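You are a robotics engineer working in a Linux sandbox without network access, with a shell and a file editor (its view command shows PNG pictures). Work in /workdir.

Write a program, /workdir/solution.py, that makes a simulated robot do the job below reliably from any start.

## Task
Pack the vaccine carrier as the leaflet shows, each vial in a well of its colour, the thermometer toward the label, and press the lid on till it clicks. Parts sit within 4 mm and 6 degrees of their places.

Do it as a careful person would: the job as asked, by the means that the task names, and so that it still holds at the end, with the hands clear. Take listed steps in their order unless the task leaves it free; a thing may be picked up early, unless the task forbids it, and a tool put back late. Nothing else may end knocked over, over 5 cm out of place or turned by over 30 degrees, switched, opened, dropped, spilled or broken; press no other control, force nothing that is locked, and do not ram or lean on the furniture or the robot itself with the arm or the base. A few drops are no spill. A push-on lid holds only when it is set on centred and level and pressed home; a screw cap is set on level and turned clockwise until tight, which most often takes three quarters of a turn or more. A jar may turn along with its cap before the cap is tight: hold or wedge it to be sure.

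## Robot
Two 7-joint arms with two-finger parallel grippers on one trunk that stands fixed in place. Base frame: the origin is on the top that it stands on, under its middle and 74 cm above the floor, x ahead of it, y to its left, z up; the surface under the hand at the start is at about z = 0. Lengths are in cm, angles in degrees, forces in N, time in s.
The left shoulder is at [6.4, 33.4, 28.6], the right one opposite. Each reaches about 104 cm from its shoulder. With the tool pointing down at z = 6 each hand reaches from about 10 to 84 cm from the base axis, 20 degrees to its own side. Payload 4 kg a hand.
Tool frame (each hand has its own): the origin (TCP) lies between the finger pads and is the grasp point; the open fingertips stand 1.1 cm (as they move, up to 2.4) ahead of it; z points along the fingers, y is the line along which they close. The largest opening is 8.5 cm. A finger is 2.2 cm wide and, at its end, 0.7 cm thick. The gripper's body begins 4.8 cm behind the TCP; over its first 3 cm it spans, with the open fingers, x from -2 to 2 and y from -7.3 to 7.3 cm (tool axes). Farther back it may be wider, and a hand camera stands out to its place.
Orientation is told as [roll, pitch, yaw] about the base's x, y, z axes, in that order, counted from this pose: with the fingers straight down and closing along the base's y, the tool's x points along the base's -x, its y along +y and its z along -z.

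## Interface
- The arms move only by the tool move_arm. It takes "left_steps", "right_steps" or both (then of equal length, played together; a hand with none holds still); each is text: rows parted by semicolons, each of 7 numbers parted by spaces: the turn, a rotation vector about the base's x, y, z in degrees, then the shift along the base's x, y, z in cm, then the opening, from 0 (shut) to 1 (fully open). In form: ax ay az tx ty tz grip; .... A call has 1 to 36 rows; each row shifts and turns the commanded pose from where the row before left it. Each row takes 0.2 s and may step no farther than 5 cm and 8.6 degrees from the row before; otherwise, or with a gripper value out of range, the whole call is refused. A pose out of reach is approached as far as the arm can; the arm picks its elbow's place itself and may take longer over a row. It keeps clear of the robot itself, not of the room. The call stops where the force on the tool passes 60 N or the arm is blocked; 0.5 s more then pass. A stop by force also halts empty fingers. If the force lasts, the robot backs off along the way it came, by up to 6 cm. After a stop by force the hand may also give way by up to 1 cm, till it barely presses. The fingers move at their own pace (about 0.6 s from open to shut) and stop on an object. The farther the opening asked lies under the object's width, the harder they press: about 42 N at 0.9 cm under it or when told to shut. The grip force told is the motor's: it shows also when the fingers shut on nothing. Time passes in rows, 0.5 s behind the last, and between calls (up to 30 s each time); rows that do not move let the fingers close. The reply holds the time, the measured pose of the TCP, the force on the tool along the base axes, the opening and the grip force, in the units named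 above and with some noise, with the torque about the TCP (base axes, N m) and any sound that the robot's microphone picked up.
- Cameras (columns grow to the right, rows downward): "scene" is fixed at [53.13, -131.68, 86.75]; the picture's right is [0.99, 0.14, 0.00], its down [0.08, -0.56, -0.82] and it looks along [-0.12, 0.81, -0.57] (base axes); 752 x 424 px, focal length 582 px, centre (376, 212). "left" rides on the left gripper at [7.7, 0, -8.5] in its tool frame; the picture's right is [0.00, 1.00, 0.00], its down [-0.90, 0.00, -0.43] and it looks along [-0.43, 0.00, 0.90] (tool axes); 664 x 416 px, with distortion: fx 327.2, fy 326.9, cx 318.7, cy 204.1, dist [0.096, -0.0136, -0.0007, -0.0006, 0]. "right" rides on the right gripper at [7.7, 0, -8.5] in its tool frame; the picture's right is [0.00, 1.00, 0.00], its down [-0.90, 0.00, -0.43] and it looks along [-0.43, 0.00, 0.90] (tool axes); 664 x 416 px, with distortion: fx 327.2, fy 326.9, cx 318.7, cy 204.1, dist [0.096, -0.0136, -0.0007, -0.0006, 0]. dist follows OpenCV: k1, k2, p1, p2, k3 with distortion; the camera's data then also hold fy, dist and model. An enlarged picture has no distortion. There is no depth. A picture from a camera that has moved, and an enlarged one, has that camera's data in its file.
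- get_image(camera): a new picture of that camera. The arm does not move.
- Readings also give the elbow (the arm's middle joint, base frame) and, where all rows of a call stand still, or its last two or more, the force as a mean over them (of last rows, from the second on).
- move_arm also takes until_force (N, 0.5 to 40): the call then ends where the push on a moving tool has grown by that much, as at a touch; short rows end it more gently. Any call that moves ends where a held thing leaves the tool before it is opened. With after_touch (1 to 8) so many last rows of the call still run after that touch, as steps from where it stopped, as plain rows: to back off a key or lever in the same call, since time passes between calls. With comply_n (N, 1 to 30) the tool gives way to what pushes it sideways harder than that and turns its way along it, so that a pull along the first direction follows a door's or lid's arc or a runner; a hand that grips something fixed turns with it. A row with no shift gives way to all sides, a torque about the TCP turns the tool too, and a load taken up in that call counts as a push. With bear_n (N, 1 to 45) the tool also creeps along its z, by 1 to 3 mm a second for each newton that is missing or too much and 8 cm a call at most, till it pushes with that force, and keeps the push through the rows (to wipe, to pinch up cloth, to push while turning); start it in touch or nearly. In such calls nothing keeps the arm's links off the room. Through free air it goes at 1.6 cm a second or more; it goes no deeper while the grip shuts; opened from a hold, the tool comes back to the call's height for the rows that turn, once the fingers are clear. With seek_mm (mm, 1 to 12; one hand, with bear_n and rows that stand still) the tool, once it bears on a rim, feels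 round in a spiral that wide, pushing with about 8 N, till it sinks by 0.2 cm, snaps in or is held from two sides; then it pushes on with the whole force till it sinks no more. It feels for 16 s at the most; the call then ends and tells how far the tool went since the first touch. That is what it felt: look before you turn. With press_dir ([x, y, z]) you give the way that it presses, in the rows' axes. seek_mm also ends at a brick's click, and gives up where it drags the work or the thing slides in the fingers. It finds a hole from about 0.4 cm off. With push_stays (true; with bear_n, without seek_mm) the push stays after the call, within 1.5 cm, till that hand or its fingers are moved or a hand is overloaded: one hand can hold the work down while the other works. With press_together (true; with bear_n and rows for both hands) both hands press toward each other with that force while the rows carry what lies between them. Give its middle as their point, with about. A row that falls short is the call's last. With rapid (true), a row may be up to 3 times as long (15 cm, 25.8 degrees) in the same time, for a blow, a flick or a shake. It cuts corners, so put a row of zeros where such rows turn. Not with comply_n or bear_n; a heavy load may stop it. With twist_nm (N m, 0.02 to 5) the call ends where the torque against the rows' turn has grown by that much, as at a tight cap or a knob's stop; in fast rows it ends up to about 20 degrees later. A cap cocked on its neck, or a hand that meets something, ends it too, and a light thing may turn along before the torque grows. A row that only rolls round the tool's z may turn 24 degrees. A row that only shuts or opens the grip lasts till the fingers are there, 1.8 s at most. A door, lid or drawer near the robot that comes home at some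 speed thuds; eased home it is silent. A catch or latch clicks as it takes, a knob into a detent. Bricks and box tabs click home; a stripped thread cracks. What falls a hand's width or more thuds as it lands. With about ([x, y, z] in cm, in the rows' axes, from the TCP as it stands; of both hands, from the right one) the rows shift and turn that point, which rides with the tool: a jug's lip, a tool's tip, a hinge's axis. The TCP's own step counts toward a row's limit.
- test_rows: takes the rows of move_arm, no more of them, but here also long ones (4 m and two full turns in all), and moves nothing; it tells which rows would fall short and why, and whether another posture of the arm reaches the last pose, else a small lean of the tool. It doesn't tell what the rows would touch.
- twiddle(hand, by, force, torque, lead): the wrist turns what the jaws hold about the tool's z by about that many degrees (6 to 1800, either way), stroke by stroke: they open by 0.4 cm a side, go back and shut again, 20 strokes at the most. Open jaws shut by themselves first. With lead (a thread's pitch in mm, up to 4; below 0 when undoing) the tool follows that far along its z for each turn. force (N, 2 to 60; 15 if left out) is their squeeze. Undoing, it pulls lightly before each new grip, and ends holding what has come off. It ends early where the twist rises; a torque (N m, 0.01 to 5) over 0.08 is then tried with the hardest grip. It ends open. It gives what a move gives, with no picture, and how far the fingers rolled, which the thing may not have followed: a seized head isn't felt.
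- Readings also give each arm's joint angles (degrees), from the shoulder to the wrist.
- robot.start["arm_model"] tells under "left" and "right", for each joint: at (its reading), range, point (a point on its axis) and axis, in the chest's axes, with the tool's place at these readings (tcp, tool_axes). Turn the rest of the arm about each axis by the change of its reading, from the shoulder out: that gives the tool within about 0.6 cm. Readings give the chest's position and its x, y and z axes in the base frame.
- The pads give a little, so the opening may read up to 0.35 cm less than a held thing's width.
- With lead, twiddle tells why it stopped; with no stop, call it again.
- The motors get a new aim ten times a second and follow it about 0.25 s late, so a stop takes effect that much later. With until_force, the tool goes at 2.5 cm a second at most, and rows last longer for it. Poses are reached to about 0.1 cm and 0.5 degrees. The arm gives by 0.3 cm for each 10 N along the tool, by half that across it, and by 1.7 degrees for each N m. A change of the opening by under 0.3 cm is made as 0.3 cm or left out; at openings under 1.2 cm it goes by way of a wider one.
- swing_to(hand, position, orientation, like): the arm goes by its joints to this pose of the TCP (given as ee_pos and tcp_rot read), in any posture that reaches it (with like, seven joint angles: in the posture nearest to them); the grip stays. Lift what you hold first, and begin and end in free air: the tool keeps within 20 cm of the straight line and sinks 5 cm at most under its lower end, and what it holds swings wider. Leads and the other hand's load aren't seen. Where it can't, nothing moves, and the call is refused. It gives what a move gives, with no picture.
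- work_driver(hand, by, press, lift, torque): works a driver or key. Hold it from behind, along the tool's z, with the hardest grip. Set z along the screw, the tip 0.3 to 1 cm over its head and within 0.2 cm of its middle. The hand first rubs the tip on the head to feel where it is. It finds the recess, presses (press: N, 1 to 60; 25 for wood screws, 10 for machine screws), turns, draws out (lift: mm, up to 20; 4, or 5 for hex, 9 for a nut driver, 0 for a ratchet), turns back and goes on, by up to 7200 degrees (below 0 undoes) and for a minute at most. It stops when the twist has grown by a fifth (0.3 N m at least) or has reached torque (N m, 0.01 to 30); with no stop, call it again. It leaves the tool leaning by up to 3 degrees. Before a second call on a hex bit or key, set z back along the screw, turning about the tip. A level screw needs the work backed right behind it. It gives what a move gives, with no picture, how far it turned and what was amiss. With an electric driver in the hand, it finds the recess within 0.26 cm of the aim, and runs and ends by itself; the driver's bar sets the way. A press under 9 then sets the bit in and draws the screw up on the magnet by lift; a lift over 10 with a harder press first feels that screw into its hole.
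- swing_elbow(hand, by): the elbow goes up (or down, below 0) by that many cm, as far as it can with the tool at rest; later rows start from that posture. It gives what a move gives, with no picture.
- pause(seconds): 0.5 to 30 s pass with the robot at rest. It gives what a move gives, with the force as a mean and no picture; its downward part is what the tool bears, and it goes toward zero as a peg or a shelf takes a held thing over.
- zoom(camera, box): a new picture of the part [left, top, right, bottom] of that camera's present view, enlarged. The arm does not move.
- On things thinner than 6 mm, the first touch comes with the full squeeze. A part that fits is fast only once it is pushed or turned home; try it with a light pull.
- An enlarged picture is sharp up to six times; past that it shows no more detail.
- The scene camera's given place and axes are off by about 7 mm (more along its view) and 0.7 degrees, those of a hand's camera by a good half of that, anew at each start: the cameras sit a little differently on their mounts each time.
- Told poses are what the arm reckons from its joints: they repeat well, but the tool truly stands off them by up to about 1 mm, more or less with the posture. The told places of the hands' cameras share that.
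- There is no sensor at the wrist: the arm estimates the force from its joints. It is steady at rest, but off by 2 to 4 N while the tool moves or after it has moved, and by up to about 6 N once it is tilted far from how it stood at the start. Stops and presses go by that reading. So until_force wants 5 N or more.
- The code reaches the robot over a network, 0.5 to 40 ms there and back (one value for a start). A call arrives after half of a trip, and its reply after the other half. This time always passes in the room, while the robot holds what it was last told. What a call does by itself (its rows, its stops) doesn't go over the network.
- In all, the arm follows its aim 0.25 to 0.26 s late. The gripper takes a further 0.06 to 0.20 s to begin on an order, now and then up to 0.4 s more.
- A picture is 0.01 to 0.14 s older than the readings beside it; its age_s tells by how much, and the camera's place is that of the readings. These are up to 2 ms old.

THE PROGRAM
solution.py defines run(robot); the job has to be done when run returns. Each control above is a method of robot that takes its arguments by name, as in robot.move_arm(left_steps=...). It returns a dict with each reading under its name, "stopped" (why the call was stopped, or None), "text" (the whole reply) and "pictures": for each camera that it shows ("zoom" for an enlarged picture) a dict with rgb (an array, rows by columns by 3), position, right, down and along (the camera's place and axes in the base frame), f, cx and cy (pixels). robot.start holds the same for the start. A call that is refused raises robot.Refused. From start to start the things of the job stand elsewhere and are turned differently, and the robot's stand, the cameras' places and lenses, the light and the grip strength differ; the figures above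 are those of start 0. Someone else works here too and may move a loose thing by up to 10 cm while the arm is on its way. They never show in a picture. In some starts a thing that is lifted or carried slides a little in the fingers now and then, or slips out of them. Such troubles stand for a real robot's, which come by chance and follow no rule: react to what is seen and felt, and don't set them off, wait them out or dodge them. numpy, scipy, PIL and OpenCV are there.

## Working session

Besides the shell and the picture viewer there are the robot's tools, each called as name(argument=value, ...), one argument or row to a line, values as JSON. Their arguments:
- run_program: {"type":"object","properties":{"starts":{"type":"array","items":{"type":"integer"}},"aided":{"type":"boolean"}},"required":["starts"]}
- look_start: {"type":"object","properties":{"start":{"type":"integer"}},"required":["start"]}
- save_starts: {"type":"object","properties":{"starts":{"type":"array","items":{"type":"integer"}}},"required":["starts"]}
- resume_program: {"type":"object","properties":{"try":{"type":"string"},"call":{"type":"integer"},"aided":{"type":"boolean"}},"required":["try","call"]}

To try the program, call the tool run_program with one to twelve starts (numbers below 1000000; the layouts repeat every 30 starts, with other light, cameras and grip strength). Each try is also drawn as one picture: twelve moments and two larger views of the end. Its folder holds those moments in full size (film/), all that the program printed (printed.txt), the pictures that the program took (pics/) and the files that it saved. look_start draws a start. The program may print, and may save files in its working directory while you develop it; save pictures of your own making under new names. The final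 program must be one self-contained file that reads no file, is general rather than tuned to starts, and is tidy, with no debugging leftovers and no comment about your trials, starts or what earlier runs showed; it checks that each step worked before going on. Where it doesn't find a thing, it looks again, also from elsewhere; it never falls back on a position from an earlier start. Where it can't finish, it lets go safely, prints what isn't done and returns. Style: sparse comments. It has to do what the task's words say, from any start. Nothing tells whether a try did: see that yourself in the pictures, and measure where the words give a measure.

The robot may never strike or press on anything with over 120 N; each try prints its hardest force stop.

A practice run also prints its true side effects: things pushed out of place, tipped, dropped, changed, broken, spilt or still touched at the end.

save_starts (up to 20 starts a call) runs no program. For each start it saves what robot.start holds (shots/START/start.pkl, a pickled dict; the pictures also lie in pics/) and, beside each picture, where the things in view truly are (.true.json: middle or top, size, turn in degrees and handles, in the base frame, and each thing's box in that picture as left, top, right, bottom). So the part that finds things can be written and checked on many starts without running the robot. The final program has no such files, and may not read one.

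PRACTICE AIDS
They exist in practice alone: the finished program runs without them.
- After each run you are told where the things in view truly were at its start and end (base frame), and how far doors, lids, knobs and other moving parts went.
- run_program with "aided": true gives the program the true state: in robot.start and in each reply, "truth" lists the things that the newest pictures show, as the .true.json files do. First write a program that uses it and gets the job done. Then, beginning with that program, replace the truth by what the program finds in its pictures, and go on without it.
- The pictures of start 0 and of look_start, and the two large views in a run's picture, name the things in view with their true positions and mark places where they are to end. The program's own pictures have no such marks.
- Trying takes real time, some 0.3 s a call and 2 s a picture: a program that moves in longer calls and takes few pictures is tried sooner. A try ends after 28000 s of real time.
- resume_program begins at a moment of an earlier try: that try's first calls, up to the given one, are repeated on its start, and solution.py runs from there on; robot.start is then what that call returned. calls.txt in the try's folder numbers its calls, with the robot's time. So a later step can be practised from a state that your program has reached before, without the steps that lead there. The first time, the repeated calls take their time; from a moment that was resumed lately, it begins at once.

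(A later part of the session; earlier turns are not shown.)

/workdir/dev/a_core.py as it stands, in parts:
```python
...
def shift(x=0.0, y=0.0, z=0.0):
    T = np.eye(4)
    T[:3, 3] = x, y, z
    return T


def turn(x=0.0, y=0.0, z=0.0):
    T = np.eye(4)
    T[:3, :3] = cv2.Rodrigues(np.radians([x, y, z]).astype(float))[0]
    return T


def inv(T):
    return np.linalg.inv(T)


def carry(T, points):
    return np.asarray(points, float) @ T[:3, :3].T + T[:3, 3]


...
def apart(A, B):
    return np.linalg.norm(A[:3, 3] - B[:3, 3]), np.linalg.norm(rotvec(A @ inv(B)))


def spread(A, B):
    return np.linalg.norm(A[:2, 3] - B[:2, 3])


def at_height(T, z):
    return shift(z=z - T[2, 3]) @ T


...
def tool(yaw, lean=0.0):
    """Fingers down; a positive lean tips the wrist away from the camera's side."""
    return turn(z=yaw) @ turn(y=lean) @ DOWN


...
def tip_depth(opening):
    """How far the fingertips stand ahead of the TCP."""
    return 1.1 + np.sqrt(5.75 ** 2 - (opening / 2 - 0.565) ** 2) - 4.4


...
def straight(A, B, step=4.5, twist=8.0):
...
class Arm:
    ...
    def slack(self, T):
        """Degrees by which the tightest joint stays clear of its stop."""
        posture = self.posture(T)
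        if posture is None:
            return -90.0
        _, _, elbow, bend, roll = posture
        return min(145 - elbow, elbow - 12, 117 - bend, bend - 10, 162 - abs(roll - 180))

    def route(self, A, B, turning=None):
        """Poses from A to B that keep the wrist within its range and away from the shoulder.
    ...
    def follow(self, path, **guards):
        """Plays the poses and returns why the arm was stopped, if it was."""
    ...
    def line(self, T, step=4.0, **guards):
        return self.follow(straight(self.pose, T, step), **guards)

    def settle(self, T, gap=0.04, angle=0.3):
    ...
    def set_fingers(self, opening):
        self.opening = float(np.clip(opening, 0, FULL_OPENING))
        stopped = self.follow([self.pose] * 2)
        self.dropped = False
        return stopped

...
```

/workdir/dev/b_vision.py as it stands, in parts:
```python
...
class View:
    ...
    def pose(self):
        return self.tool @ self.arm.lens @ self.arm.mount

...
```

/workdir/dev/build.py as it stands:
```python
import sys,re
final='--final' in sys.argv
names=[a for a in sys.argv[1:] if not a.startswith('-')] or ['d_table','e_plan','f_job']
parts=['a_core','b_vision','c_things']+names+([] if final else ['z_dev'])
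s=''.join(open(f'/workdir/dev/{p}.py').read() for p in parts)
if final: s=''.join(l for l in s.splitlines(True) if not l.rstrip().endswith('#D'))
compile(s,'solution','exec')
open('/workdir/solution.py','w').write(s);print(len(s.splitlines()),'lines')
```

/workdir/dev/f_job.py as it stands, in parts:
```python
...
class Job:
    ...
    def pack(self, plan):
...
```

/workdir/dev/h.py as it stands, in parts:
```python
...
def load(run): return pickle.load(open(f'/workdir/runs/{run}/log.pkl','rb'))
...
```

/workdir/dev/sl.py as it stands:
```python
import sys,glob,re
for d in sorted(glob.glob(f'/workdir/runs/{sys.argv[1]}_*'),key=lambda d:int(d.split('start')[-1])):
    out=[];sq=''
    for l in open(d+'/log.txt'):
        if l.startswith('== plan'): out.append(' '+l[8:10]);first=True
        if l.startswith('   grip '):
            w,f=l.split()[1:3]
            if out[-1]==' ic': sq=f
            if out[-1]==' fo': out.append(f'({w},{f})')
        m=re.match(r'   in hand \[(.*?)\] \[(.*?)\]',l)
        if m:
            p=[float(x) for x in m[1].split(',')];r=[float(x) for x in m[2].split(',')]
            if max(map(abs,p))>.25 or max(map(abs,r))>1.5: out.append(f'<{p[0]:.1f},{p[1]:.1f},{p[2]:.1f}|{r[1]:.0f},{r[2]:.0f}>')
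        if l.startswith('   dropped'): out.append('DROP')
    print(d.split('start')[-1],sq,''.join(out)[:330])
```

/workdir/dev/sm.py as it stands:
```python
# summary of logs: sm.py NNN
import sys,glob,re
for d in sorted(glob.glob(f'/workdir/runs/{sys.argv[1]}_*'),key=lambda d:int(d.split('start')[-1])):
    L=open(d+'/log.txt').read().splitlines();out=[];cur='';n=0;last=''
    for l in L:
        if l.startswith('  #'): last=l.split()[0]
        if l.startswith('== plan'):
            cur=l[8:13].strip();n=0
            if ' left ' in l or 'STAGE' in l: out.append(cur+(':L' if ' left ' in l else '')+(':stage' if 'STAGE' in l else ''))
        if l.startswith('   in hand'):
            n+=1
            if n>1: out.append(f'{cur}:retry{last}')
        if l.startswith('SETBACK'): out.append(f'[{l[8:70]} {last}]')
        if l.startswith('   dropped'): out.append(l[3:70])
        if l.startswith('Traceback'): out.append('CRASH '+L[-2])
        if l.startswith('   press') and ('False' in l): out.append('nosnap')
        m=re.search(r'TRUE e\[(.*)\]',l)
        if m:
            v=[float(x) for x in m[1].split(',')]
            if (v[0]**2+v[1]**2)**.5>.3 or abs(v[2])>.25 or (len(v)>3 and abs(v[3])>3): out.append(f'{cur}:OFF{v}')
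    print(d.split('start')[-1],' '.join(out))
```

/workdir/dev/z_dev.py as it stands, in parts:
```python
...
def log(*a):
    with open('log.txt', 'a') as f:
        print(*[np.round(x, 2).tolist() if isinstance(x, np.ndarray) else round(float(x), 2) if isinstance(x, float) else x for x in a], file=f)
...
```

```bash
cd /workdir/dev; ls /workdir/runs | tr '\n' ' '
```

```text
002_start1 004_start3 005_start3 006_start3 007_start3 008_start3 009_start3 010_start0 010_start1 010_start2 010_start4 010_start5 010_start6 010_start7 010_start8 011_start4 012_start4 013_start0 013_start11 013_start12 013_start18 013_start20 013_start21 013_start22 013_start27 013_start3 013_start7 014_start20 015_start0 015_start11 015_start12 015_start18 015_start20 015_start22 015_start27 015_start3 015_start7 016_start4 017_start4 018_start0 019_start1 019_start10 019_start16 019_start18 019_start19 019_start21 019_start24 019_start3 019_start5 019_start7 019_start8 019_start9 
```

```bash
cd /workdir/dev; python3 sl.py 019; python3 sm.py 019; grep -h -B3 -A1 "dropped at" ../runs/019_start3/log.txt | cut -c1-200
```

```text
1 41.0  ic ic ic ic vi<-0.2,0.0,0.3|0,-0> va<-0.1,0.0,0.3|-0,-0> di va di th<-0.1,-0.0,0.3|1,0> fo(1.68,4.4)<-0.6,-0.1,-0.1|0,-0>DROP
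3 35.0  ic icDROP icDROP ic<-0.0,0.0,-0.7|0,0> ic
5 45.3  ic ic icDROP ic ic vi di va di va va th fo(1.56,14.4)DROP fo(1.64,3.8)<0.1,-0.1,-1.4|-0,-0> li
7 24.5  ic ic<-0.3,0.0,0.4|0,-0> ic ic<-0.2,0.0,0.3|0,-0> vi<-0.1,0.0,0.4|0,-0> va di va di
8 39.6  ic<-0.2,0.0,0.3|-0,-0> ic ic ic vi va di va di th<-0.2,-0.0,0.2|2,-0> fo(1.59,4.6)<-0.6,0.0,-0.1|0,-1>
9 35.7  ic ic ic ic vi di va va di th fo fo(1.63,3.7) li
10 38.4  ic ic ic ic vi va di<-0.0,-0.0,0.3|0,-0> va di th fo(1.68,3.4)DROP fo fo(1.55,22.1)DROP
16 39.2  ic ic ic ic vi va va va
18 34.2  ic ic ic ic vi di va di va th fo(1.64,5.1) li
19 36.0  ic ic icDROP ic
21 22.8  ic<-0.3,0.0,0.4|0,-1> ic ic<-0.3,-0.0,0.4|0,1> ic<-0.3,-0.0,0.4|0,-1> vi<-0.1,-0.0,0.4|0,-0><-0.0,-0.0,0.1|5,-0> va di<-0.0,-0.0,0.4|-0,-0> di<-0.6,-0.1,0.4|1,0> va va th fo(1.67,3.8)<-0.3,-0.1,-0.7|-1,-1> li<-0.0,0.0,-0.6|-1,0>
24 18.9  ic<0.0,0.0,-0.6|0,-0>DROP ic ic ic ic<-0.1,-0.0,-0.5|-0,-0> ic
1 dropped at [31.3, -17.94, 14.58] [] [the foam pad slipped out of the fingers #66] [no foam pad is to be seen #90] [no foam pad is to be seen #109]
3 dropped at [67.74, -38.99, 24.09] [': thud\nstopped in row 6 (right [the ice pack slipped out of the fingers #20] dropped at [62.5, -29.02, 19.85] [] [the ice pack slipped out of the fingers #47] ice p:retry#71 [no ice pack is to be seen #77] [no ice pack is to be seen #96] [no ice pack is to be seen #115]
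5 dropped at [47.5, 1.89, 19.6] [] [the ice pack slipped out of the fingers #25] [the foam pad has been moved #65] dropped at [47.26, -32.64, 8.15] [] [the foam pad slipped out of the fingers #86] foam:OFF[0.28, -0.18, 0.0, -0.0]
7 [the diluent vial cannot be reached #57] dilue:stage [the right arm was stopped: fell short #67] [the right arm was stopped: fell short #68]
8 foam:OFF[0.69, -0.71, -0.2, -2.1] [the foam pad is not to be seen in its place #67] [no foam pad is to be seen #90] [no foam pad is to be seen #109]
9 dilue:L [the foam pad has been moved #69]
10 dilue:L dropped at [39.75, -53.02, 20.08] [': thud\nstopped in row 7 (right [the foam pad slipped out of the fingers #69] [the foam pad has been moved #79] dropped at [45.42, -55.92, 8.51] [] [the foam pad slipped out of the fingers #90]
16 [the vaccine vial is not to be seen in its place #42] vacci:retry#71 vacci:retry#72 vacci:retry#73 vacci:retry#74 vacci:retry#75 [the vaccine vial does not go into its place #75] vacci:retry#99 vacci:retry#100 vacci:retry#101 vacci:retry#102 vacci:retry#103 [the vaccine vial does not go into its place #103]
18 lid [:L
19 dropped at [59.24, 3.62, 23.41] [] [the ice pack slipped out of the fingers #25] [no ice pack is to be seen #54] [no ice pack is to be seen #73] [no ice pack is to be seen #92]
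21 vial:retry#37 [the lid has been moved #55] lid [:retry#83
24 ice p:retry#17 dropped at [36.43, -22.81, 21.89] [] [the ice pack slipped out of the fingers #17] ice p:retry#46 ice p:retry#47 ice p:retry#48 ice p:retry#49 ice p:retry#50 [the ice pack does not go into its place #50] ice p:retry#79 ice p:retry#80 ice p:retry#81 ice p:retry#82 ice p:retry#83 [the ice pack does not go into its place #83] ice p:retry#107 ice p:retry#108 ice p:retry#109 ice p:retry#110 ice p:retry#111 [the ice pack does not go into its place #111] ice p:retry#135 ice p:retry#136 ice p:retry#137 ice p:retry#138 ice p:retry#139 [the ice pack does not go into its place #139]
   grip 2.8 34.6
  #20 pick cpu 25.84
   gripped [-0.04, -0.06, -0.0] 0.76 [152] e[-0.1,-0.13,0.01,0.6]
   dropped at [67.74, -38.99, 24.09] [': thud\nstopped in row 6 (right hand): the held thing left the tool; the commanded pose is now the measured one']
SETBACK the ice pack slipped out of the fingers
--
   grip 2.8 34.4
  #47 pick cpu 75.27
   gripped [-0.0, 0.06, -0.0] 0.94 [151] e[-0.05,0.06,0.15,0.0]
   dropped at [62.5, -29.02, 19.85] []
SETBACK the ice pack slipped out of the fingers
```

```bash
cd /workdir/runs/019_start3; sed -n 60,100p calls.txt | cut -c1-330
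```

```text
60 118.7 s get_image
61 119.6 s test_rows
62 123.0 s move_arm
63 123.0 s get_image
64 127.7 s move_arm
65 127.7 s get_image
66 128.6 s move_arm
67 129.6 s move_arm
68 130.3 s move_arm
69 132.4 s move_arm
70 133.1 s move_arm
71 133.9 s move_arm
72 134.6 s move_arm
73 135.9 s move_arm
74 135.9 s get_image
75 138.0 s move_arm
76 138.0 s get_image
77 139.2 s move_arm
78 142.1 s move_arm
79 142.1 s get_image
80 144.6 s move_arm
81 144.7 s get_image
82 146.1 s move_arm
83 146.1 s get_image
84 148.6 s move_arm
85 148.7 s get_image
86 151.2 s move_arm
87 151.2 s get_image
88 153.0 s move_arm
89 153.1 s get_image
90 154.2 s move_arm
91 154.3 s get_image
92 165.2 s move_arm
93 165.2 s get_image
94 167.0 s move_arm
95 167.1 s get_image
96 169.0 s move_arm
97 169.0 s get_image
98 171.4 s move_arm
99 171.4 s get_image
100 173.1 s move_arm
```

```bash
cd /workdir/runs/019_start3; grep -n get_image calls.txt | awk '{print NR-1, $0}' | sed -n 12,24p; sed -n 1,60p log.txt | cut -c1-170 | tail -42
```

```text
11 32:32 54.4 s get_image
12 34:34 60.0 s get_image
13 37:37 85.2 s get_image
14 39:39 90.6 s get_image
15 45:45 96.5 s get_image
16 50:50 102.8 s get_image
17 60:60 118.7 s get_image
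18 63:63 123.0 s get_image
19 65:65 127.7 s get_image
20 74:74 135.9 s get_image
21 76:76 138.0 s get_image
22 79:79 142.1 s get_image
23 81:81 144.7 s get_image
   found ice pack [57.83, -25.3, 0.54] 0.64 7
   found ice pack [62.52, -28.98, 0.49] 0.55 4
   found vial insert [14.56, 2.66, 0.12] 0.72 8
   found foam pad [23.87, -33.37, 0.11] 0.87 9
   found thermometer [19.72, 11.27, 0.11] 0.51 2
   found vaccine vial [9.8, 11.7, 0.01] 0.8 5
   found vaccine vial [4.14, 22.37, -0.11] 0.7 2
   found diluent vial [25.55, 20.5, 0.1] 0.84 5
   found diluent vial [32.79, 23.7, -0.07] 0.78 3
stock [('lid', 44.2, 13.3, 0.2), ('ice pack', 53.2, -41.1, 0.1), ('ice pack', 67.8, -39.0, 0.0), ('ice pack', 57.8, -25.3, 0.5), ('ice pack', 62.5, -29.0, 0.5), ('vial in
== plan ice pack [53.18, -41.05, 0.08] right 5.45 0 lean 0 0.0 
  #13 sight cpu 23.72
   sight 0.07 0.12 0.95 [103] e[0.08,0.02,0.05,-0.5]
  #14 sight cpu 23.96
   sight 0.04 0.03 0.99 [155] e[0.13,0.01,0.05,-0.5]
   grip 2.8 34.7
  #15 pick cpu 24.22
   gripped [-0.04, 0.05, -0.0] 0.83 [151] e[0.09,-0.09,0.05,-0.5]
  #16 align cpu 24.35
   in hand [-0.08, -0.0, 0.11] [-0.06, 0.07, 0.13] 0.94 [151] w 2.8 e[0.06,0.01,0.17,0.2]
   carrier [-0.01, -0.01] -0.06 0.98 [108]
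   lower 6 0.2 [0.02, 0.03] [0.4, 1.0, -3.2] w 2.8
  #17 sits_well cpu 24.54
   carrier [-0.01, 0.03] 0.08 0.99 [149]
   inspect [-0.02, -0.0] 0.17 0.86 [97] TRUE e[-0.03,0.01,-0.04,-0.1]
== plan ice pack [67.82, -38.99, 0.05] right 5.43 0 lean 0 0.0 
  #18 sight cpu 25.44
   sight 0.05 0.0 1.0 [103] e[0.04,-0.04,0.01,0.3]
  #19 sight cpu 25.62
   sight 0.08 0.06 0.92 [155] e[-0.04,-0.06,0.01,0.4]
   grip 2.8 34.6
  #20 pick cpu 25.84
   gripped [-0.04, -0.06, -0.0] 0.76 [152] e[-0.1,-0.13,0.01,0.6]
   dropped at [67.74, -38.99, 24.09] [': thud\nstopped in row 6 (right hand): the held thing left the tool; the commanded pose is now the measured one']
SETBACK the ice pack slipped out of the fingers
  #21 work cpu 25.95
  #22 views_from cpu 26.03
  #23 views_from cpu 26.09
   way 1 1.42 [1.4]
  #24 views_from cpu 26.16
  #25 views_from cpu 26.22
  #26 views_from cpu 26.29
```

View /workdir/runs/019_start3/film.png

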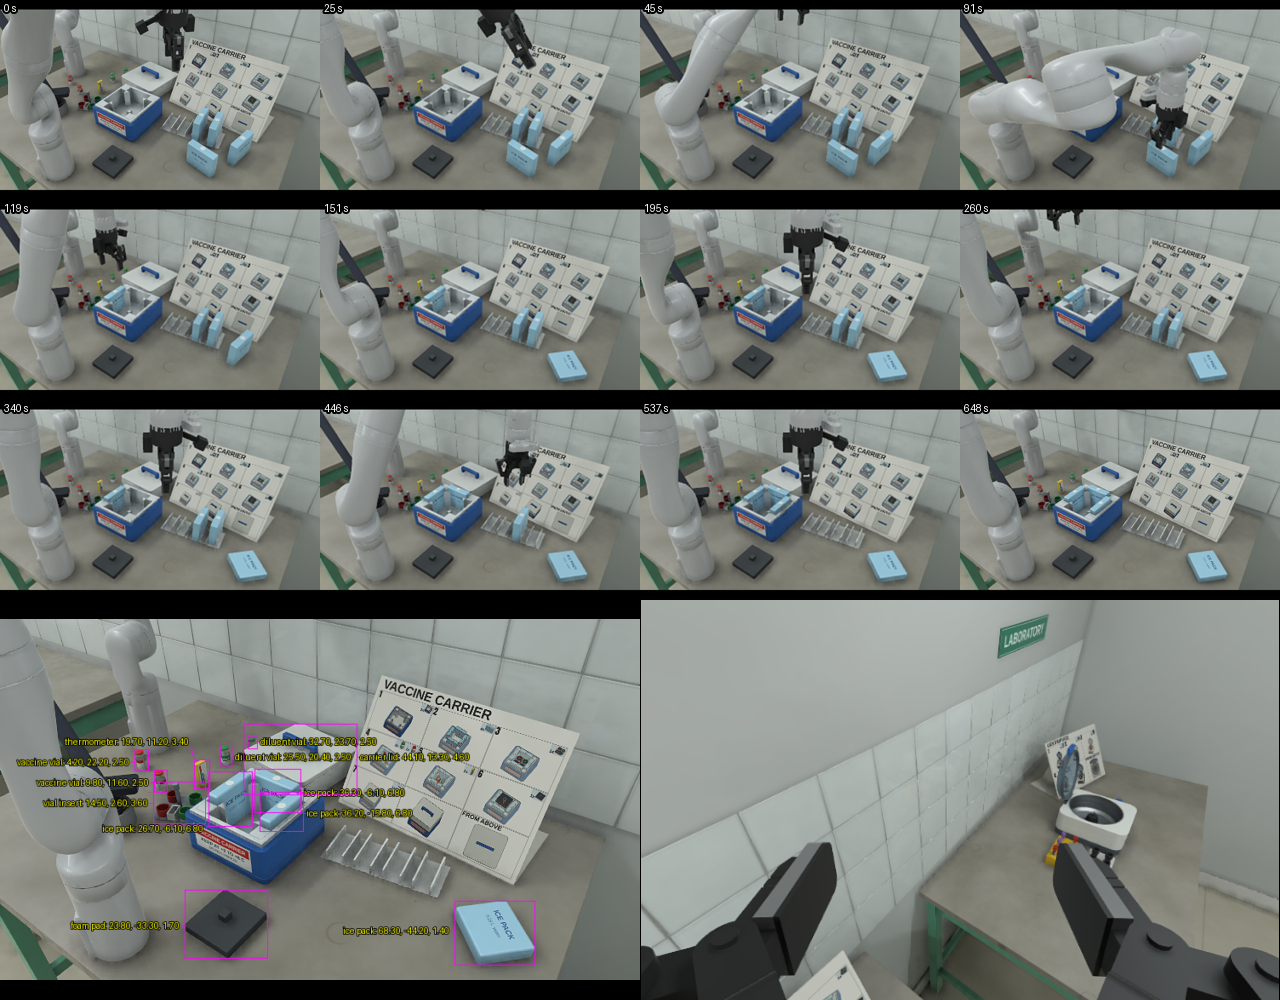

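```bash
cd /workdir/dev; cat > t_exp4.py <<'E'

def run(robot):
    robot.start.setdefault('arm_model',{s:{'point':[[0,0,0],[6.4,y,0.05]]} for s,y in(('left',33.4),('right',-33.4))})
    robot.start['pictures']=robot.get_image(camera='right')['pictures']
    a=Arm(robot,'right');a.opening=4.4
    def tr():
        t=min([t for t in robot.get_image(camera='right')['truth'] if t['name'].startswith('ice pack') and 'rack' not in t['name']],key=lambda t:spread(shift(*t['centre']),a.pose))
        return np.array(t['centre']),t['tilt']
    T=at_height(a.pose,DEPTH)
    a.line(T,step=1);a.settle(T);a.set_fingers(0);log('grip',a.pose[:3,3],a.width,a.squeeze,*tr())
    up=shift(z=6)@T
    s=a.follow(straight(T,up,2.0)+straight(up,shift(z=15)@T,3.0));c,t=tr();log(s,a.pose[:3,3],a.width,c-a.pose[:3,3],t)
    for k in range(4):
        s=a.line(shift(y=15*(-1)**k)@a.pose);c,t=tr();log(s,a.pose[:3,3],a.width,c-a.pose[:3,3],t)
DEPTH=7.0
E
python3 build.py t_exp4
```

```text
762 lines
```

resume_program(
  try="019_start3",
  call=66,
  aided=true,
)

```text
start 3: the program ran to its end; ended at 143 s after 15 calls; force stops 0; side effects: none; picture: runs/020_start3/film.png
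truly, at the start (base frame, cm): ice pack middle [67.8, -39.0, 4.8], turned -148.0 degrees; ice pack middle [53.1, -41.0, 4.8], turned -54.0 degrees; ice pack middle [57.8, -25.3, 5.2], turned 52.0 degrees; ice pack middle [62.5, -29.0, 5.2], turned 52.0 degrees; vial insert middle [14.5, 2.6, 3.6], turned -22.0 degrees; vaccine vial middle [9.8, 11.6, 2.5], turned 162.0 degrees; vaccine vial middle [4.2, 22.2, 2.5], turned -133.0 degrees; diluent vial middle [32.7, 23.7, 2.5], turned -35.0 degrees; diluent vial middle [25.5, 20.4, 2.5], turned 32.0 degrees; thermometer middle [19.7, 11.2, 3.4], turned 41.0 degrees; foam pad middle [23.8, -33.3, 1.7], turned 45.0 degrees; carrier lid middle [44.1, 13.3, 4.6], turned -53.0 degrees; ice pack rack middle [55.4, -23.4, 1.3], turned -38.0 degrees; vaccine carrier middle [31.5, -11.0, 4.9], turned -45.0 degrees; leaflet middle [71.5, -11.8, 13.3], turned -50.0 degrees
truly, at the end (base frame, cm): ice pack middle [76.6, -40.4, 1.4], turned -132.0 degrees; ice pack middle [26.7, -6.1, 6.8], turned -135.0 degrees; ice pack middle [57.8, -25.3, 5.2], turned 52.0 degrees; ice pack middle [62.5, -29.0, 5.2], turned 52.0 degrees; vial insert middle [14.5, 2.6, 3.6], turned -22.0 degrees; diluent vial middle [32.7, 23.7, 2.5], turned -35.0 degrees; diluent vial middle [25.5, 20.4, 2.5], turned 32.0 degrees; thermometer middle [19.7, 11.2, 3.4], turned 41.0 degrees; foam pad middle [23.8, -33.3, 1.7], turned 45.0 degrees; carrier lid middle [44.1, 13.3, 4.6], turned -53.0 degrees; ice pack rack middle [55.4, -23.4, 1.3], turned -38.0 degrees; leaflet middle [71.6, -11.8, 13.3], turned -49.0 degrees
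```

```bash
cd /workdir/runs/020_start3; cut -c1-260 log.txt; cat printed.txt | head
```

```text
grip [67.81, -39.04, 7.04] 2.8 34.8 [67.8, -39.0, 4.8] 0
stopped in row 6 (right hand): the held thing left the tool; the commanded pose is now the measured one [67.78, -39.02, 22.01] 0.0 [9.12, -1.58, -19.91] 85
None [67.76, -24.06, 21.97] 0.0 [-5.26, -4.94, -16.77] 0
None [67.82, -38.84, 22.01] 0.0 [8.78, -1.56, -20.61] 90
None [67.81, -24.14, 22.06] 0.0 [-5.31, -4.86, -16.86] 0
None [67.84, -38.91, 22.06] 0.0 [8.76, -1.49, -20.66] 90
```

```bash
cd /workdir/dev
python3 - <<'E'
from h import *
L=load('019_start3')
for i in (21,22,23,24,25):
    for t in L[i]['truth']:
        if t['name'].startswith('ice pack') and t['centre'][2]<2 and 'rack' not in t['name']: print(i,t)
L=load('019_start19')
print([t for e in L[26:40] for t in e['truth'] if t['name'].startswith('ice pack') and t['centre'][2]<2 and 'rack' not in t['name']][:1])
E
cat mont.py
```

```text
22 {'name': 'ice pack', 'centre': [68.3, -44.2, 1.4], 'size': [10.5, 2.8, 9.5], 'yaw': -91.0, 'tilt': 90, 'foot_top_z': [0.0, 2.8]}
23 {'name': 'ice pack', 'centre': [68.3, -44.2, 1.4], 'size': [10.5, 2.8, 9.5], 'yaw': -91.0, 'tilt': 90, 'foot_top_z': [0.0, 2.8]}
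24 {'name': 'ice pack', 'centre': [68.3, -44.2, 1.4], 'size': [10.5, 2.8, 9.5], 'yaw': -91.0, 'tilt': 90, 'foot_top_z': [0.0, 2.8]}
25 {'name': 'ice pack', 'centre': [68.3, -44.2, 1.4], 'size': [10.5, 2.8, 9.5], 'yaw': -91.0, 'tilt': 90, 'foot_top_z': [0.0, 2.8]}
[{'name': 'ice pack', 'centre': [61.0, -0.1, 1.6], 'size': [10.5, 2.8, 9.5], 'yaw': 12.0, 'tilt': 88, 'foot_top_z': [0.0, 3.2]}]
import sys,cv2,numpy as np
def mont(files,cols,out,scale=1.0,labels=None):
    ims=[cv2.imread(f) if isinstance(f,str) else f for f in files]
    ims=[cv2.resize(i,None,fx=scale,fy=scale,interpolation=cv2.INTER_AREA if scale<1 else cv2.INTER_CUBIC) if scale!=1 else i.copy() for i in ims]
    h=max(i.shape[0] for i in ims); w=max(i.shape[1] for i in ims)
    rows=(len(ims)+cols-1)//cols
    M=np.zeros((rows*h,cols*w,3),np.uint8)
    for k,i in enumerate(ims):
        if labels: cv2.putText(i,str(labels[k]),(5,18),cv2.FONT_HERSHEY_SIMPLEX,0.6,(0,255,255),2)
        M[k//cols*h:k//cols*h+i.shape[0],k%cols*w:k%cols*w+i.shape[1]]=i
    cv2.imwrite(out,M)
if __name__=='__main__':
    mont(sys.argv[4:],int(sys.argv[2]),sys.argv[1],float(sys.argv[3]),[f[-22:] for f in sys.argv[4:]])
```

View /workdir/runs/019_start19/film.png

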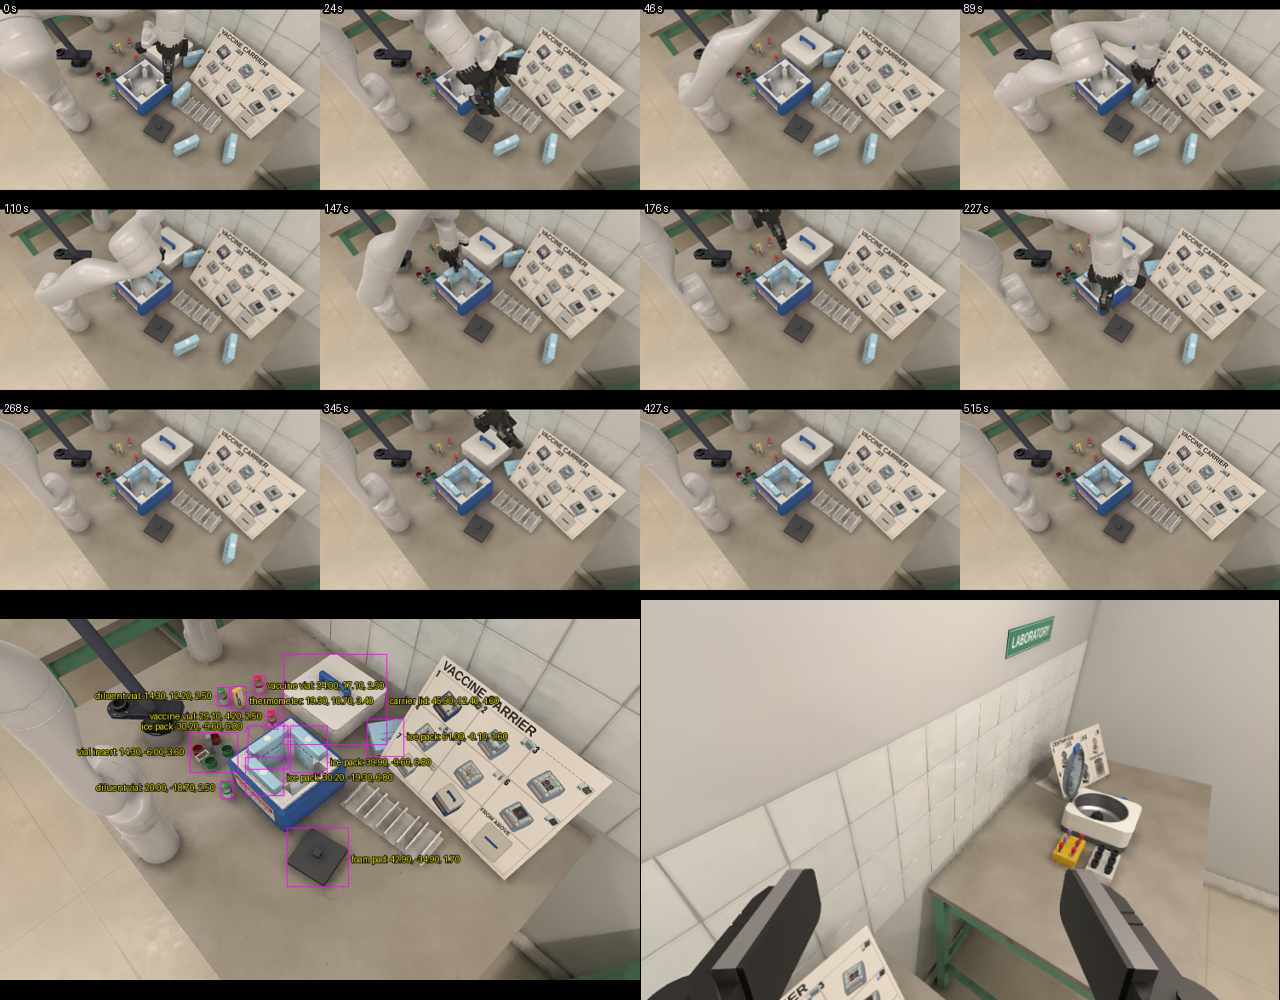

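```bash
cd /workdir/dev; cat > t_base.py <<'E'

def begin(robot):
    global a,R
    R=robot
    robot.start.setdefault('arm_model',{s:{'point':[[0,0,0],[6.4,y,0.05]]} for s,y in(('left',33.4),('right',-33.4))})
    robot.start.update(robot.pause(seconds=0.5))
    robot.start['pictures']=robot.get_image(camera='right')['pictures']
    a=Arm(robot,'right');a.opening=a.width
    return a
def tr(name='ice pack',near=None,cam='scene'):
    near=a.pose if near is None else near
    ts=[t for t in R.get_image(camera=cam)['truth'] if t['name']==name]
    if not ts: return None
    return min(ts,key=lambda t:spread(shift(*t['centre']),near))
def rep(tag,name='ice pack'):
    t=tr(name);log(tag,a.pose[:3,3],'w',a.width,a.squeeze,'F',a.force,'|',*((t['centre'],t['yaw'],t['tilt'],t['foot_top_z']) if t else ()))
    return t
def flat(t): return shift(*t['centre'][:2])@turn(z=t['yaw'])
def go(T):
    a.line(at_height(a.pose,max(16,a.pose[2,3])));s=a.follow(a.route(a.pose,at_height(T,16)));s=s or a.line(shift(z=3)@T,step=2) or a.line(T,step=.5,until_force=8)
    if s: log('go',s)
def tips(P,w): return P@shift(z=-tip_depth(w))
def best(*Ts): return max(Ts,key=a.slack)
E
cat > t_exp5.py <<'E'

def run(robot):
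    a=begin(robot);t=rep('start');P=flat(t)
    # which frame corner is nearest to the shoulder
    P=min((P,P@turn(z=180)),key=lambda Q:spread(Q@shift(0,4.75),shift(*a.shoulder)))
    C=P@shift(5.25,4.75,0.4)@turn(z=45)@shift(-0.9)
    a.set_fingers(7)
    T=best(tips(C@tool(0),4),tips(C@tool(180),4));go(T);rep('at corner')
    a.set_fingers(3.3);rep('pinched');a.line(shift(z=3)@T,step=.5);t=rep('lifted');a.line(T,step=.5,until_force=8);a.set_fingers(7)
    a.line(shift(z=8)@T);t=rep('left');Q=flat(t);P=min((Q,Q@turn(z=180)),key=lambda X:apart(X,P)[1])
    # edge pinch, closing axis in the plane across the edge
    E=P@shift(0,4.75,2.8)@turn(x=-45)
    w=2.7;a.set_fingers(5)
    T=best(*(tips(E@shift(z=-w/2)@tool(y),w) for y in(0,180)));log('slack',a.slack(T))
    a.set_fingers(3.4);go(T);rep('at edge')
    a.set_fingers(2.0);rep('pinched');a.line(shift(z=2)@T,step=.4);rep('lifted')
    a.line(T,step=.4,until_force=8);a.set_fingers(4);a.line(shift(z=8)@T);rep('left')
E
python3 build.py t_base t_exp5
```

```text
787 lines
```

resume_program(
  try="019_start3",
  call=76,
  aided=true,
)

```text
start 3: the program ran to its end; ended at 187 s after 32 calls; force stops 1, the hardest at 62 N; side effects: vc pack is still touched; picture: runs/021_start3/film.png
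truly, at the start (base frame, cm): ice pack middle [67.8, -39.0, 4.8], turned -148.0 degrees; ice pack middle [53.1, -41.0, 4.8], turned -54.0 degrees; ice pack middle [57.8, -25.3, 5.2], turned 52.0 degrees; ice pack middle [62.5, -29.0, 5.2], turned 52.0 degrees; vial insert middle [14.5, 2.6, 3.6], turned -22.0 degrees; vaccine vial middle [9.8, 11.6, 2.5], turned 162.0 degrees; vaccine vial middle [4.2, 22.2, 2.5], turned -133.0 degrees; diluent vial middle [32.7, 23.7, 2.5], turned -35.0 degrees; diluent vial middle [25.5, 20.4, 2.5], turned 32.0 degrees; thermometer middle [19.7, 11.2, 3.4], turned 41.0 degrees; foam pad middle [23.8, -33.3, 1.7], turned 45.0 degrees; carrier lid middle [44.1, 13.3, 4.6], turned -53.0 degrees; ice pack rack middle [55.4, -23.4, 1.3], turned -38.0 degrees; vaccine carrier middle [31.5, -11.0, 4.9], turned -45.0 degrees; leaflet middle [71.5, -11.8, 13.3], turned -50.0 degrees
truly, at the end (base frame, cm): ice pack middle [71.6, -44.6, 1.4], turned -149.0 degrees; ice pack middle [26.7, -6.1, 6.8], turned -135.0 degrees; ice pack middle [58.2, -25.1, 5.2], turned 52.0 degrees; ice pack middle [62.7, -29.0, 5.1], turned 52.0 degrees; vial insert middle [14.5, 2.6, 3.6], turned -22.0 degrees; diluent vial middle [32.7, 23.7, 2.5], turned -35.0 degrees; diluent vial middle [25.5, 20.4, 2.5], turned 32.0 degrees; thermometer middle [19.7, 11.2, 3.4], turned 41.0 degrees; foam pad middle [23.8, -33.3, 1.7], turned 45.0 degrees; carrier lid middle [44.1, 13.3, 4.6], turned -53.0 degrees; ice pack rack middle [55.6, -23.4, 1.3], turned -38.0 degrees; leaflet middle [71.5, -11.8, 13.3], turned -50.0 degrees; vaccine carrier middle [31.5, -11.0, 4.9], turned -45.0 degrees
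```

```bash
cd /workdir/runs/021_start3; cut -c1-260 log.txt; cat printed.txt | head
```

```text
start [67.76, -39.01, 24.03] w 2.8 34.9 F [-0.3, -0.3, -3.0] | [67.8, -39.0, 18.3] -148.0 0 [13.5, 23.1]
at corner [69.56, -33.09, 2.68] w 7.05 0.1 F [-2.0, 0.6, -1.4] | [62.5, -29.0, 5.2] 52.0 0 [0.4, 9.9]
pinched [69.56, -33.08, 2.66] w 3.33 0.1 F [-1.0, 0.6, -1.0] | [62.5, -29.0, 5.2] 52.0 0 [0.4, 9.9]
lifted [69.55, -33.19, 5.75] w 3.35 0.1 F [-0.7, 0.3, -1.9] | [62.5, -29.0, 5.2] 52.0 0 [0.4, 9.9]
left [69.52, -33.06, 10.67] w 7.05 0.1 F [-2.1, 1.1, -1.6] | [62.5, -29.0, 5.2] 52.0 0 [0.4, 9.9]
slack 31.41
go fell short
at edge [58.38, -25.41, 8.95] w 4.08 12.2 F [-12.8, 1.2, 41.8] | [58.0, -25.2, 5.1] 52.0 0 [0.4, 9.9]
pinched [58.48, -25.38, 8.93] w 4.08 11.5 F [-9.1, 2.2, 41.2] | [58.2, -25.2, 5.1] 52.0 0 [0.4, 9.9]
lifted [58.56, -25.33, 9.19] w 3.75 5.9 F [-4.1, 0.4, 6.5] | [58.2, -25.1, 5.2] 51.0 1 [0.4, 9.9]
left [58.26, -25.69, 11.47] w 4.28 0.1 F [-3.1, 1.3, 0.8] | [58.2, -25.1, 5.2] 52.0 2 [0.4, 10.0]
```

```bash
cd /workdir/runs/021_start3; sed -n 73,88p calls.txt | tr '\n' ';'; cd /workdir/dev; python3 - <<'E'
s=open('t_base.py').read()
s=s.replace("if t['name']==name]","if t['name']==name and (name!='ice pack' or abs(t['centre'][2]-5.2)+abs(t['yaw']-52)>3 and t['centre'][0]>45)]")
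open('t_base.py','w').write(s)
E
python3 build.py t_base t_exp5
```

```text
73 135.9 s move_arm;74 135.9 s get_image;75 137.8 s move_arm;76 137.8 s get_image;77 138.9 s pause;78 138.9 s get_image;79 138.9 s get_image;80 140.3 s move_arm;81 141.0 s move_arm;82 145.3 s move_arm;83 147.1 s move_arm;84 148.8 s move_arm;85 148.8 s get_image;86 150.0 s move_arm;87 150.0 s get_image;88 152.0 s move_arm;787 lines
```

```bash
cd /workdir/dev; python3 - <<'E'
s=open('t_base.py').read()
s=s.replace(" and (name!='ice pack' or abs(t['centre'][2]-5.2)+abs(t['yaw']-52)>3 and t['centre'][0]>45)]"," and (name!='ice pack' or t['centre'][1]<-35)]")
open('t_base.py','w').write(s)
s=open('t_exp5.py').read()
s=s.replace("a=begin(robot);t=rep('start')","""a=begin(robot);a.opening=0
    log('weight',robot.pause(seconds=2)['right_contact_force'])
    T=shift(50,-48,24)@tool(180);a.follow(a.route(a.pose,T))
    T=shift(50,-48,.6)@turn(x=-25)@shift(z=10.4)@tool(180);a.line(T,step=1);a.set_fingers(8.5);a.line(shift(z=10)@T)
    log('empty',robot.pause(seconds=2)['right_contact_force'])
    t=rep('start')""")
open('t_exp5.py','w').write(s)
E
python3 build.py t_base t_exp5
```

```text
792 lines
```

resume_program(
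  try="019_start3",
  call=76,
  aided=true,
)

```text
start 3: the program ran to its end; ended at 188 s after 38 calls; force stops 0; side effects: none; picture: runs/022_start3/film.png
truly, at the start (base frame, cm): ice pack middle [67.8, -39.0, 4.8], turned -148.0 degrees; ice pack middle [53.1, -41.0, 4.8], turned -54.0 degrees; ice pack middle [57.8, -25.3, 5.2], turned 52.0 degrees; ice pack middle [62.5, -29.0, 5.2], turned 52.0 degrees; vial insert middle [14.5, 2.6, 3.6], turned -22.0 degrees; vaccine vial middle [9.8, 11.6, 2.5], turned 162.0 degrees; vaccine vial middle [4.2, 22.2, 2.5], turned -133.0 degrees; diluent vial middle [32.7, 23.7, 2.5], turned -35.0 degrees; diluent vial middle [25.5, 20.4, 2.5], turned 32.0 degrees; thermometer middle [19.7, 11.2, 3.4], turned 41.0 degrees; foam pad middle [23.8, -33.3, 1.7], turned 45.0 degrees; carrier lid middle [44.1, 13.3, 4.6], turned -53.0 degrees; ice pack rack middle [55.4, -23.4, 1.3], turned -38.0 degrees; vaccine carrier middle [31.5, -11.0, 4.9], turned -45.0 degrees; leaflet middle [71.5, -11.8, 13.3], turned -50.0 degrees
truly, at the end (base frame, cm): ice pack middle [54.5, -52.6, 1.4], turned 180.0 degrees; ice pack middle [26.7, -6.1, 6.8], turned -135.0 degrees; ice pack middle [57.8, -25.3, 5.2], turned 52.0 degrees; ice pack middle [62.5, -29.0, 5.2], turned 52.0 degrees; vial insert middle [14.5, 2.6, 3.6], turned -22.0 degrees; vaccine vial middle [9.8, 11.6, 2.5], turned 162.0 degrees; diluent vial middle [32.7, 23.7, 2.5], turned -35.0 degrees; diluent vial middle [25.5, 20.4, 2.5], turned 32.0 degrees; thermometer middle [19.7, 11.2, 3.4], turned 41.0 degrees; foam pad middle [23.8, -33.3, 1.7], turned 45.0 degrees; carrier lid middle [44.1, 13.3, 4.6], turned -53.0 degrees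; ice pack rack middle [55.4, -23.4, 1.3], turned -38.0 degrees; leaflet middle [71.5, -11.8, 13.3], turned -50.0 degrees; vaccine carrier middle [31.5, -11.0, 4.9], turned -45.0 degrees
```

```bash
cd /workdir/runs/022_start3; cut -c1-260 log.txt; cat printed.txt | head;  sed -n 76,92p calls.txt | tr '\n' ';'
```

```text
weight [-0.5, -0.3, -3.1]
empty [-1.6, 1.6, -0.8]
start [49.96, -43.63, 19.99] w 8.53 0.1 F [-1.6, 1.5, -0.8] | [50.1, -45.1, 1.4] -179.0 90 [0.0, 2.8]
at corner [54.7, -40.88, 2.67] w 7.0 0.1 F [-1.0, -0.5, 0.0] | [54.6, -52.4, 1.4] -180.0 90 [0.0, 2.8]
pinched [54.7, -40.89, 2.68] w 3.33 0.0 F [-0.9, -0.5, 0.0] | [54.6, -52.4, 1.4] -180.0 90 [0.0, 2.8]
lifted [54.61, -40.86, 5.77] w 3.33 0.1 F [-1.2, 1.1, -0.3] | [54.6, -52.4, 1.4] -180.0 90 [0.0, 2.8]
left [54.58, -40.9, 10.7] w 7.0 0.0 F [-1.3, -0.4, 0.6] | [54.6, -52.4, 1.4] -180.0 90 [0.0, 2.8]
slack 46.01
at edge [54.64, -46.92, 3.58] w 3.4 0.2 F [-0.9, 1.6, 0.7] | [54.6, -52.4, 1.4] -180.0 90 [0.0, 2.8]
pinched [54.64, -46.9, 3.68] w 2.05 1.3 F [-0.4, 0.5, 1.9] | [54.5, -52.6, 1.4] 180.0 90 [0.0, 2.8]
lifted [54.55, -46.87, 5.39] w 2.0 0.0 F [-2.0, 1.7, -0.7] | [54.5, -52.6, 1.4] 180.0 90 [0.0, 2.8]
left [54.57, -46.94, 11.46] w 4.05 0.0 F [-2.3, 1.4, 0.4] | [54.5, -52.6, 1.4] 180.0 90 [0.0, 2.8]
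76 137.8 s get_image;77 138.9 s pause;78 138.9 s get_image;79 141.4 s pause;80 143.0 s move_arm;81 146.5 s move_arm;82 148.0 s move_arm;83 149.3 s move_arm;84 151.8 s pause;85 151.9 s get_image;86 153.2 s move_arm;87 153.9 s move_arm;88 158.3 s move_arm;89 160.0 s move_arm;90 161.9 s move_arm;91 162.0 s get_image;92 163.3 s move_arm;
```

```bash
cd /workdir/dev; cat > t_exp5.py <<'E'

def run(robot):
    a=begin(robot);t=rep('start');P=flat(t)
    P=min((P,P@turn(z=180)),key=lambda Q:-(Q@shift(0,4.75))[1,3])
    C=P@shift(5.25,4.75,0.4)@turn(z=45)@shift(-0.9)
    a.set_fingers(6)
    T=best(tips(C@tool(0),4),tips(C@tool(180),4));go(T);rep('at corner')
    a.set_fingers(3.3);rep('pinched');a.line(shift(z=3)@T,step=.5);t=rep('lifted');a.line(T,step=.5,until_force=8);a.set_fingers(7)
    a.line(shift(z=8)@T);t=rep('left');Q=flat(t);P=min((Q,Q@turn(z=180)),key=lambda X:apart(X,P)[1])
    # drag by pressing on the top
    a.set_fingers(0)
    T=best(*(tips(P@shift(z=2.8)@tool(y),0) for y in(0,180)));go(shift(z=.5)@T);rep('over');a.line(shift(z=-.5)@T,step=.1,until_force=10);rep('pressed')
    a.line(shift(y=3)@a.pose,step=.5);t=rep('dragged');a.line(shift(z=5)@a.pose)
    t=rep('left');Q=flat(t);P=min((Q,Q@turn(z=180)),key=lambda X:apart(X,P)[1])
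    # tipping
    E=P@shift(0,4.75,0)@turn(z=90)   # x outward, origin at the pivot
    al=25
    def hand(c):
        Ts=[E@shift(c[0],0,c[1])@tool(180,-al)@shift(-1.1,0,-tip_depth(0)),E@shift(c[0],0,c[1])@tool(0,al)@shift(1.1,0,-tip_depth(0))]
        return Ts
    for T in hand((0,2.8)): log(a.slack(T),(inv(E)@T)[:3,2],(inv(E)@T)[:3,3])
E
python3 build.py t_base t_exp5
```

```text
791 lines
```

resume_program(
  try="022_start3",
  call=91,
  aided=true,
)

```text
start 3: the program ran to its end; ended at 195 s after 29 calls; force stops 0; side effects: none; picture: runs/023_start3/film.png
truly, at the start (base frame, cm): ice pack middle [67.8, -39.0, 4.8], turned -148.0 degrees; ice pack middle [53.1, -41.0, 4.8], turned -54.0 degrees; ice pack middle [57.8, -25.3, 5.2], turned 52.0 degrees; ice pack middle [62.5, -29.0, 5.2], turned 52.0 degrees; vial insert middle [14.5, 2.6, 3.6], turned -22.0 degrees; vaccine vial middle [9.8, 11.6, 2.5], turned 162.0 degrees; vaccine vial middle [4.2, 22.2, 2.5], turned -133.0 degrees; diluent vial middle [32.7, 23.7, 2.5], turned -35.0 degrees; diluent vial middle [25.5, 20.4, 2.5], turned 32.0 degrees; thermometer middle [19.7, 11.2, 3.4], turned 41.0 degrees; foam pad middle [23.8, -33.3, 1.7], turned 45.0 degrees; carrier lid middle [44.1, 13.3, 4.6], turned -53.0 degrees; ice pack rack middle [55.4, -23.4, 1.3], turned -38.0 degrees; vaccine carrier middle [31.5, -11.0, 4.9], turned -45.0 degrees; leaflet middle [71.5, -11.8, 13.3], turned -50.0 degrees
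truly, at the end (base frame, cm): ice pack middle [54.3, -48.7, 1.4], turned 179.0 degrees; ice pack middle [26.7, -6.1, 6.8], turned -135.0 degrees; ice pack middle [57.8, -25.3, 5.2], turned 52.0 degrees; ice pack middle [62.5, -29.0, 5.2], turned 52.0 degrees; vial insert middle [14.5, 2.6, 3.6], turned -22.0 degrees; vaccine vial middle [9.8, 11.6, 2.5], turned 162.0 degrees; diluent vial middle [32.7, 23.7, 2.5], turned -35.0 degrees; diluent vial middle [25.5, 20.4, 2.5], turned 32.0 degrees; thermometer middle [19.7, 11.2, 3.4], turned 41.0 degrees; foam pad middle [23.8, -33.3, 1.7], turned 45.0 degrees; carrier lid middle [44.1, 13.3, 4.6], turned -53.0 degrees; ice pack rack middle [55.4, -23.4, 1.3], turned -38.0 degrees; leaflet middle [71.5, -11.8, 13.3], turned -50.0 degrees; vaccine carrier middle [31.5, -11.0, 4.9], turned -45.0 degrees
```

```bash
cd /workdir/runs/023_start3; cut -c1-260 log.txt; cat printed.txt | head
```

```text
start [54.66, -40.83, 2.74] w 7.05 0.0 F [-1.5, 0.1, -1.4] | [54.6, -51.3, 1.4] 179.0 90 [0.0, 2.8]
at corner [59.25, -47.22, 2.63] w 6.05 0.0 F [-0.8, 0.4, -0.7] | [54.6, -51.3, 1.4] 179.0 90 [0.0, 2.8]
pinched [59.28, -47.28, 2.62] w 3.33 0.4 F [-0.5, -0.6, -0.4] | [54.3, -51.5, 1.4] 179.0 90 [0.0, 2.8]
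lifted [59.27, -47.27, 5.72] w 3.33 0.0 F [-0.7, 0.7, -2.5] | [54.3, -51.6, 1.4] 179.0 90 [0.0, 2.8]
left [59.25, -47.21, 10.7] w 7.05 0.1 F [0.1, 0.2, -2.6] | [54.3, -51.6, 1.4] 179.0 90 [0.0, 2.8]
over [54.31, -51.62, 5.73] w 0.0 28.1 F [-1.3, -0.2, -1.6] | [54.3, -51.6, 1.4] 179.0 90 [0.0, 2.8]
pressed [54.38, -51.66, 5.19] w 0.0 24.9 F [-4.5, 0.5, 6.3] | [54.3, -51.6, 1.4] 179.0 90 [0.0, 2.8]
dragged [54.44, -48.8, 5.18] w 0.0 24.6 F [-0.4, -1.6, 6.0] | [54.4, -48.7, 1.4] 179.0 90 [0.0, 2.8]
left [54.33, -48.68, 9.77] w 0.0 28.1 F [0.2, 1.1, -1.2] | [54.3, -48.7, 1.4] 179.0 90 [0.0, 2.8]
35.8 [-0.42, 0.0, -0.91] [0.03, 0.0, 5.46]
35.8 [-0.42, -0.0, -0.91] [0.03, 0.0, 5.46]
```

```bash
cd /workdir/dev; cat > t_exp5.py <<'E'

def run(robot):
    a=begin(robot);t=rep('start');P=flat(t)
    P=min((P,P@turn(z=180)),key=lambda Q:-(Q@shift(0,4.75))[1,3])
    a.set_fingers(0)
    E=P@shift(0,4.75,0)@turn(z=90)   # x outward, origin at the pivot
    d=0.6
    def hand(th,squeeze):
        c=carry(turn(y=th),[-d,0,2.8-squeeze]);al=min(25,.6*th-2)
        return E@shift(*c)@tool(0,al)@shift(-1.1,0,-tip_depth(0))
    log((inv(E)@hand(0,0))[:3,3],(inv(E)@hand(60,0))[:3,2])
    go(shift(z=.5)@hand(0,0));a.line(hand(0,.7),step=.2);rep('pressed')
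    ths=[0,10,20,30,40,50,60,70,80]
    sq=lambda th:np.interp(th,[0,15,45,80],[.7,.6,.25,.3])
    for t0,t1 in zip(ths,ths[1:]):
        s=a.follow([hand(x,sq(x)) for x in np.linspace(t0,t1,4)[1:]]);log(s) if s else 0;rep(str(t1))
    a.line(shift(*2*E[:3,0])@a.pose,step=.4);rep('back');a.line(shift(z=12)@shift(*4*E[:3,0])@a.pose,step=2);rep('end')
E
python3 build.py t_base t_exp5
```

```text
787 lines
```

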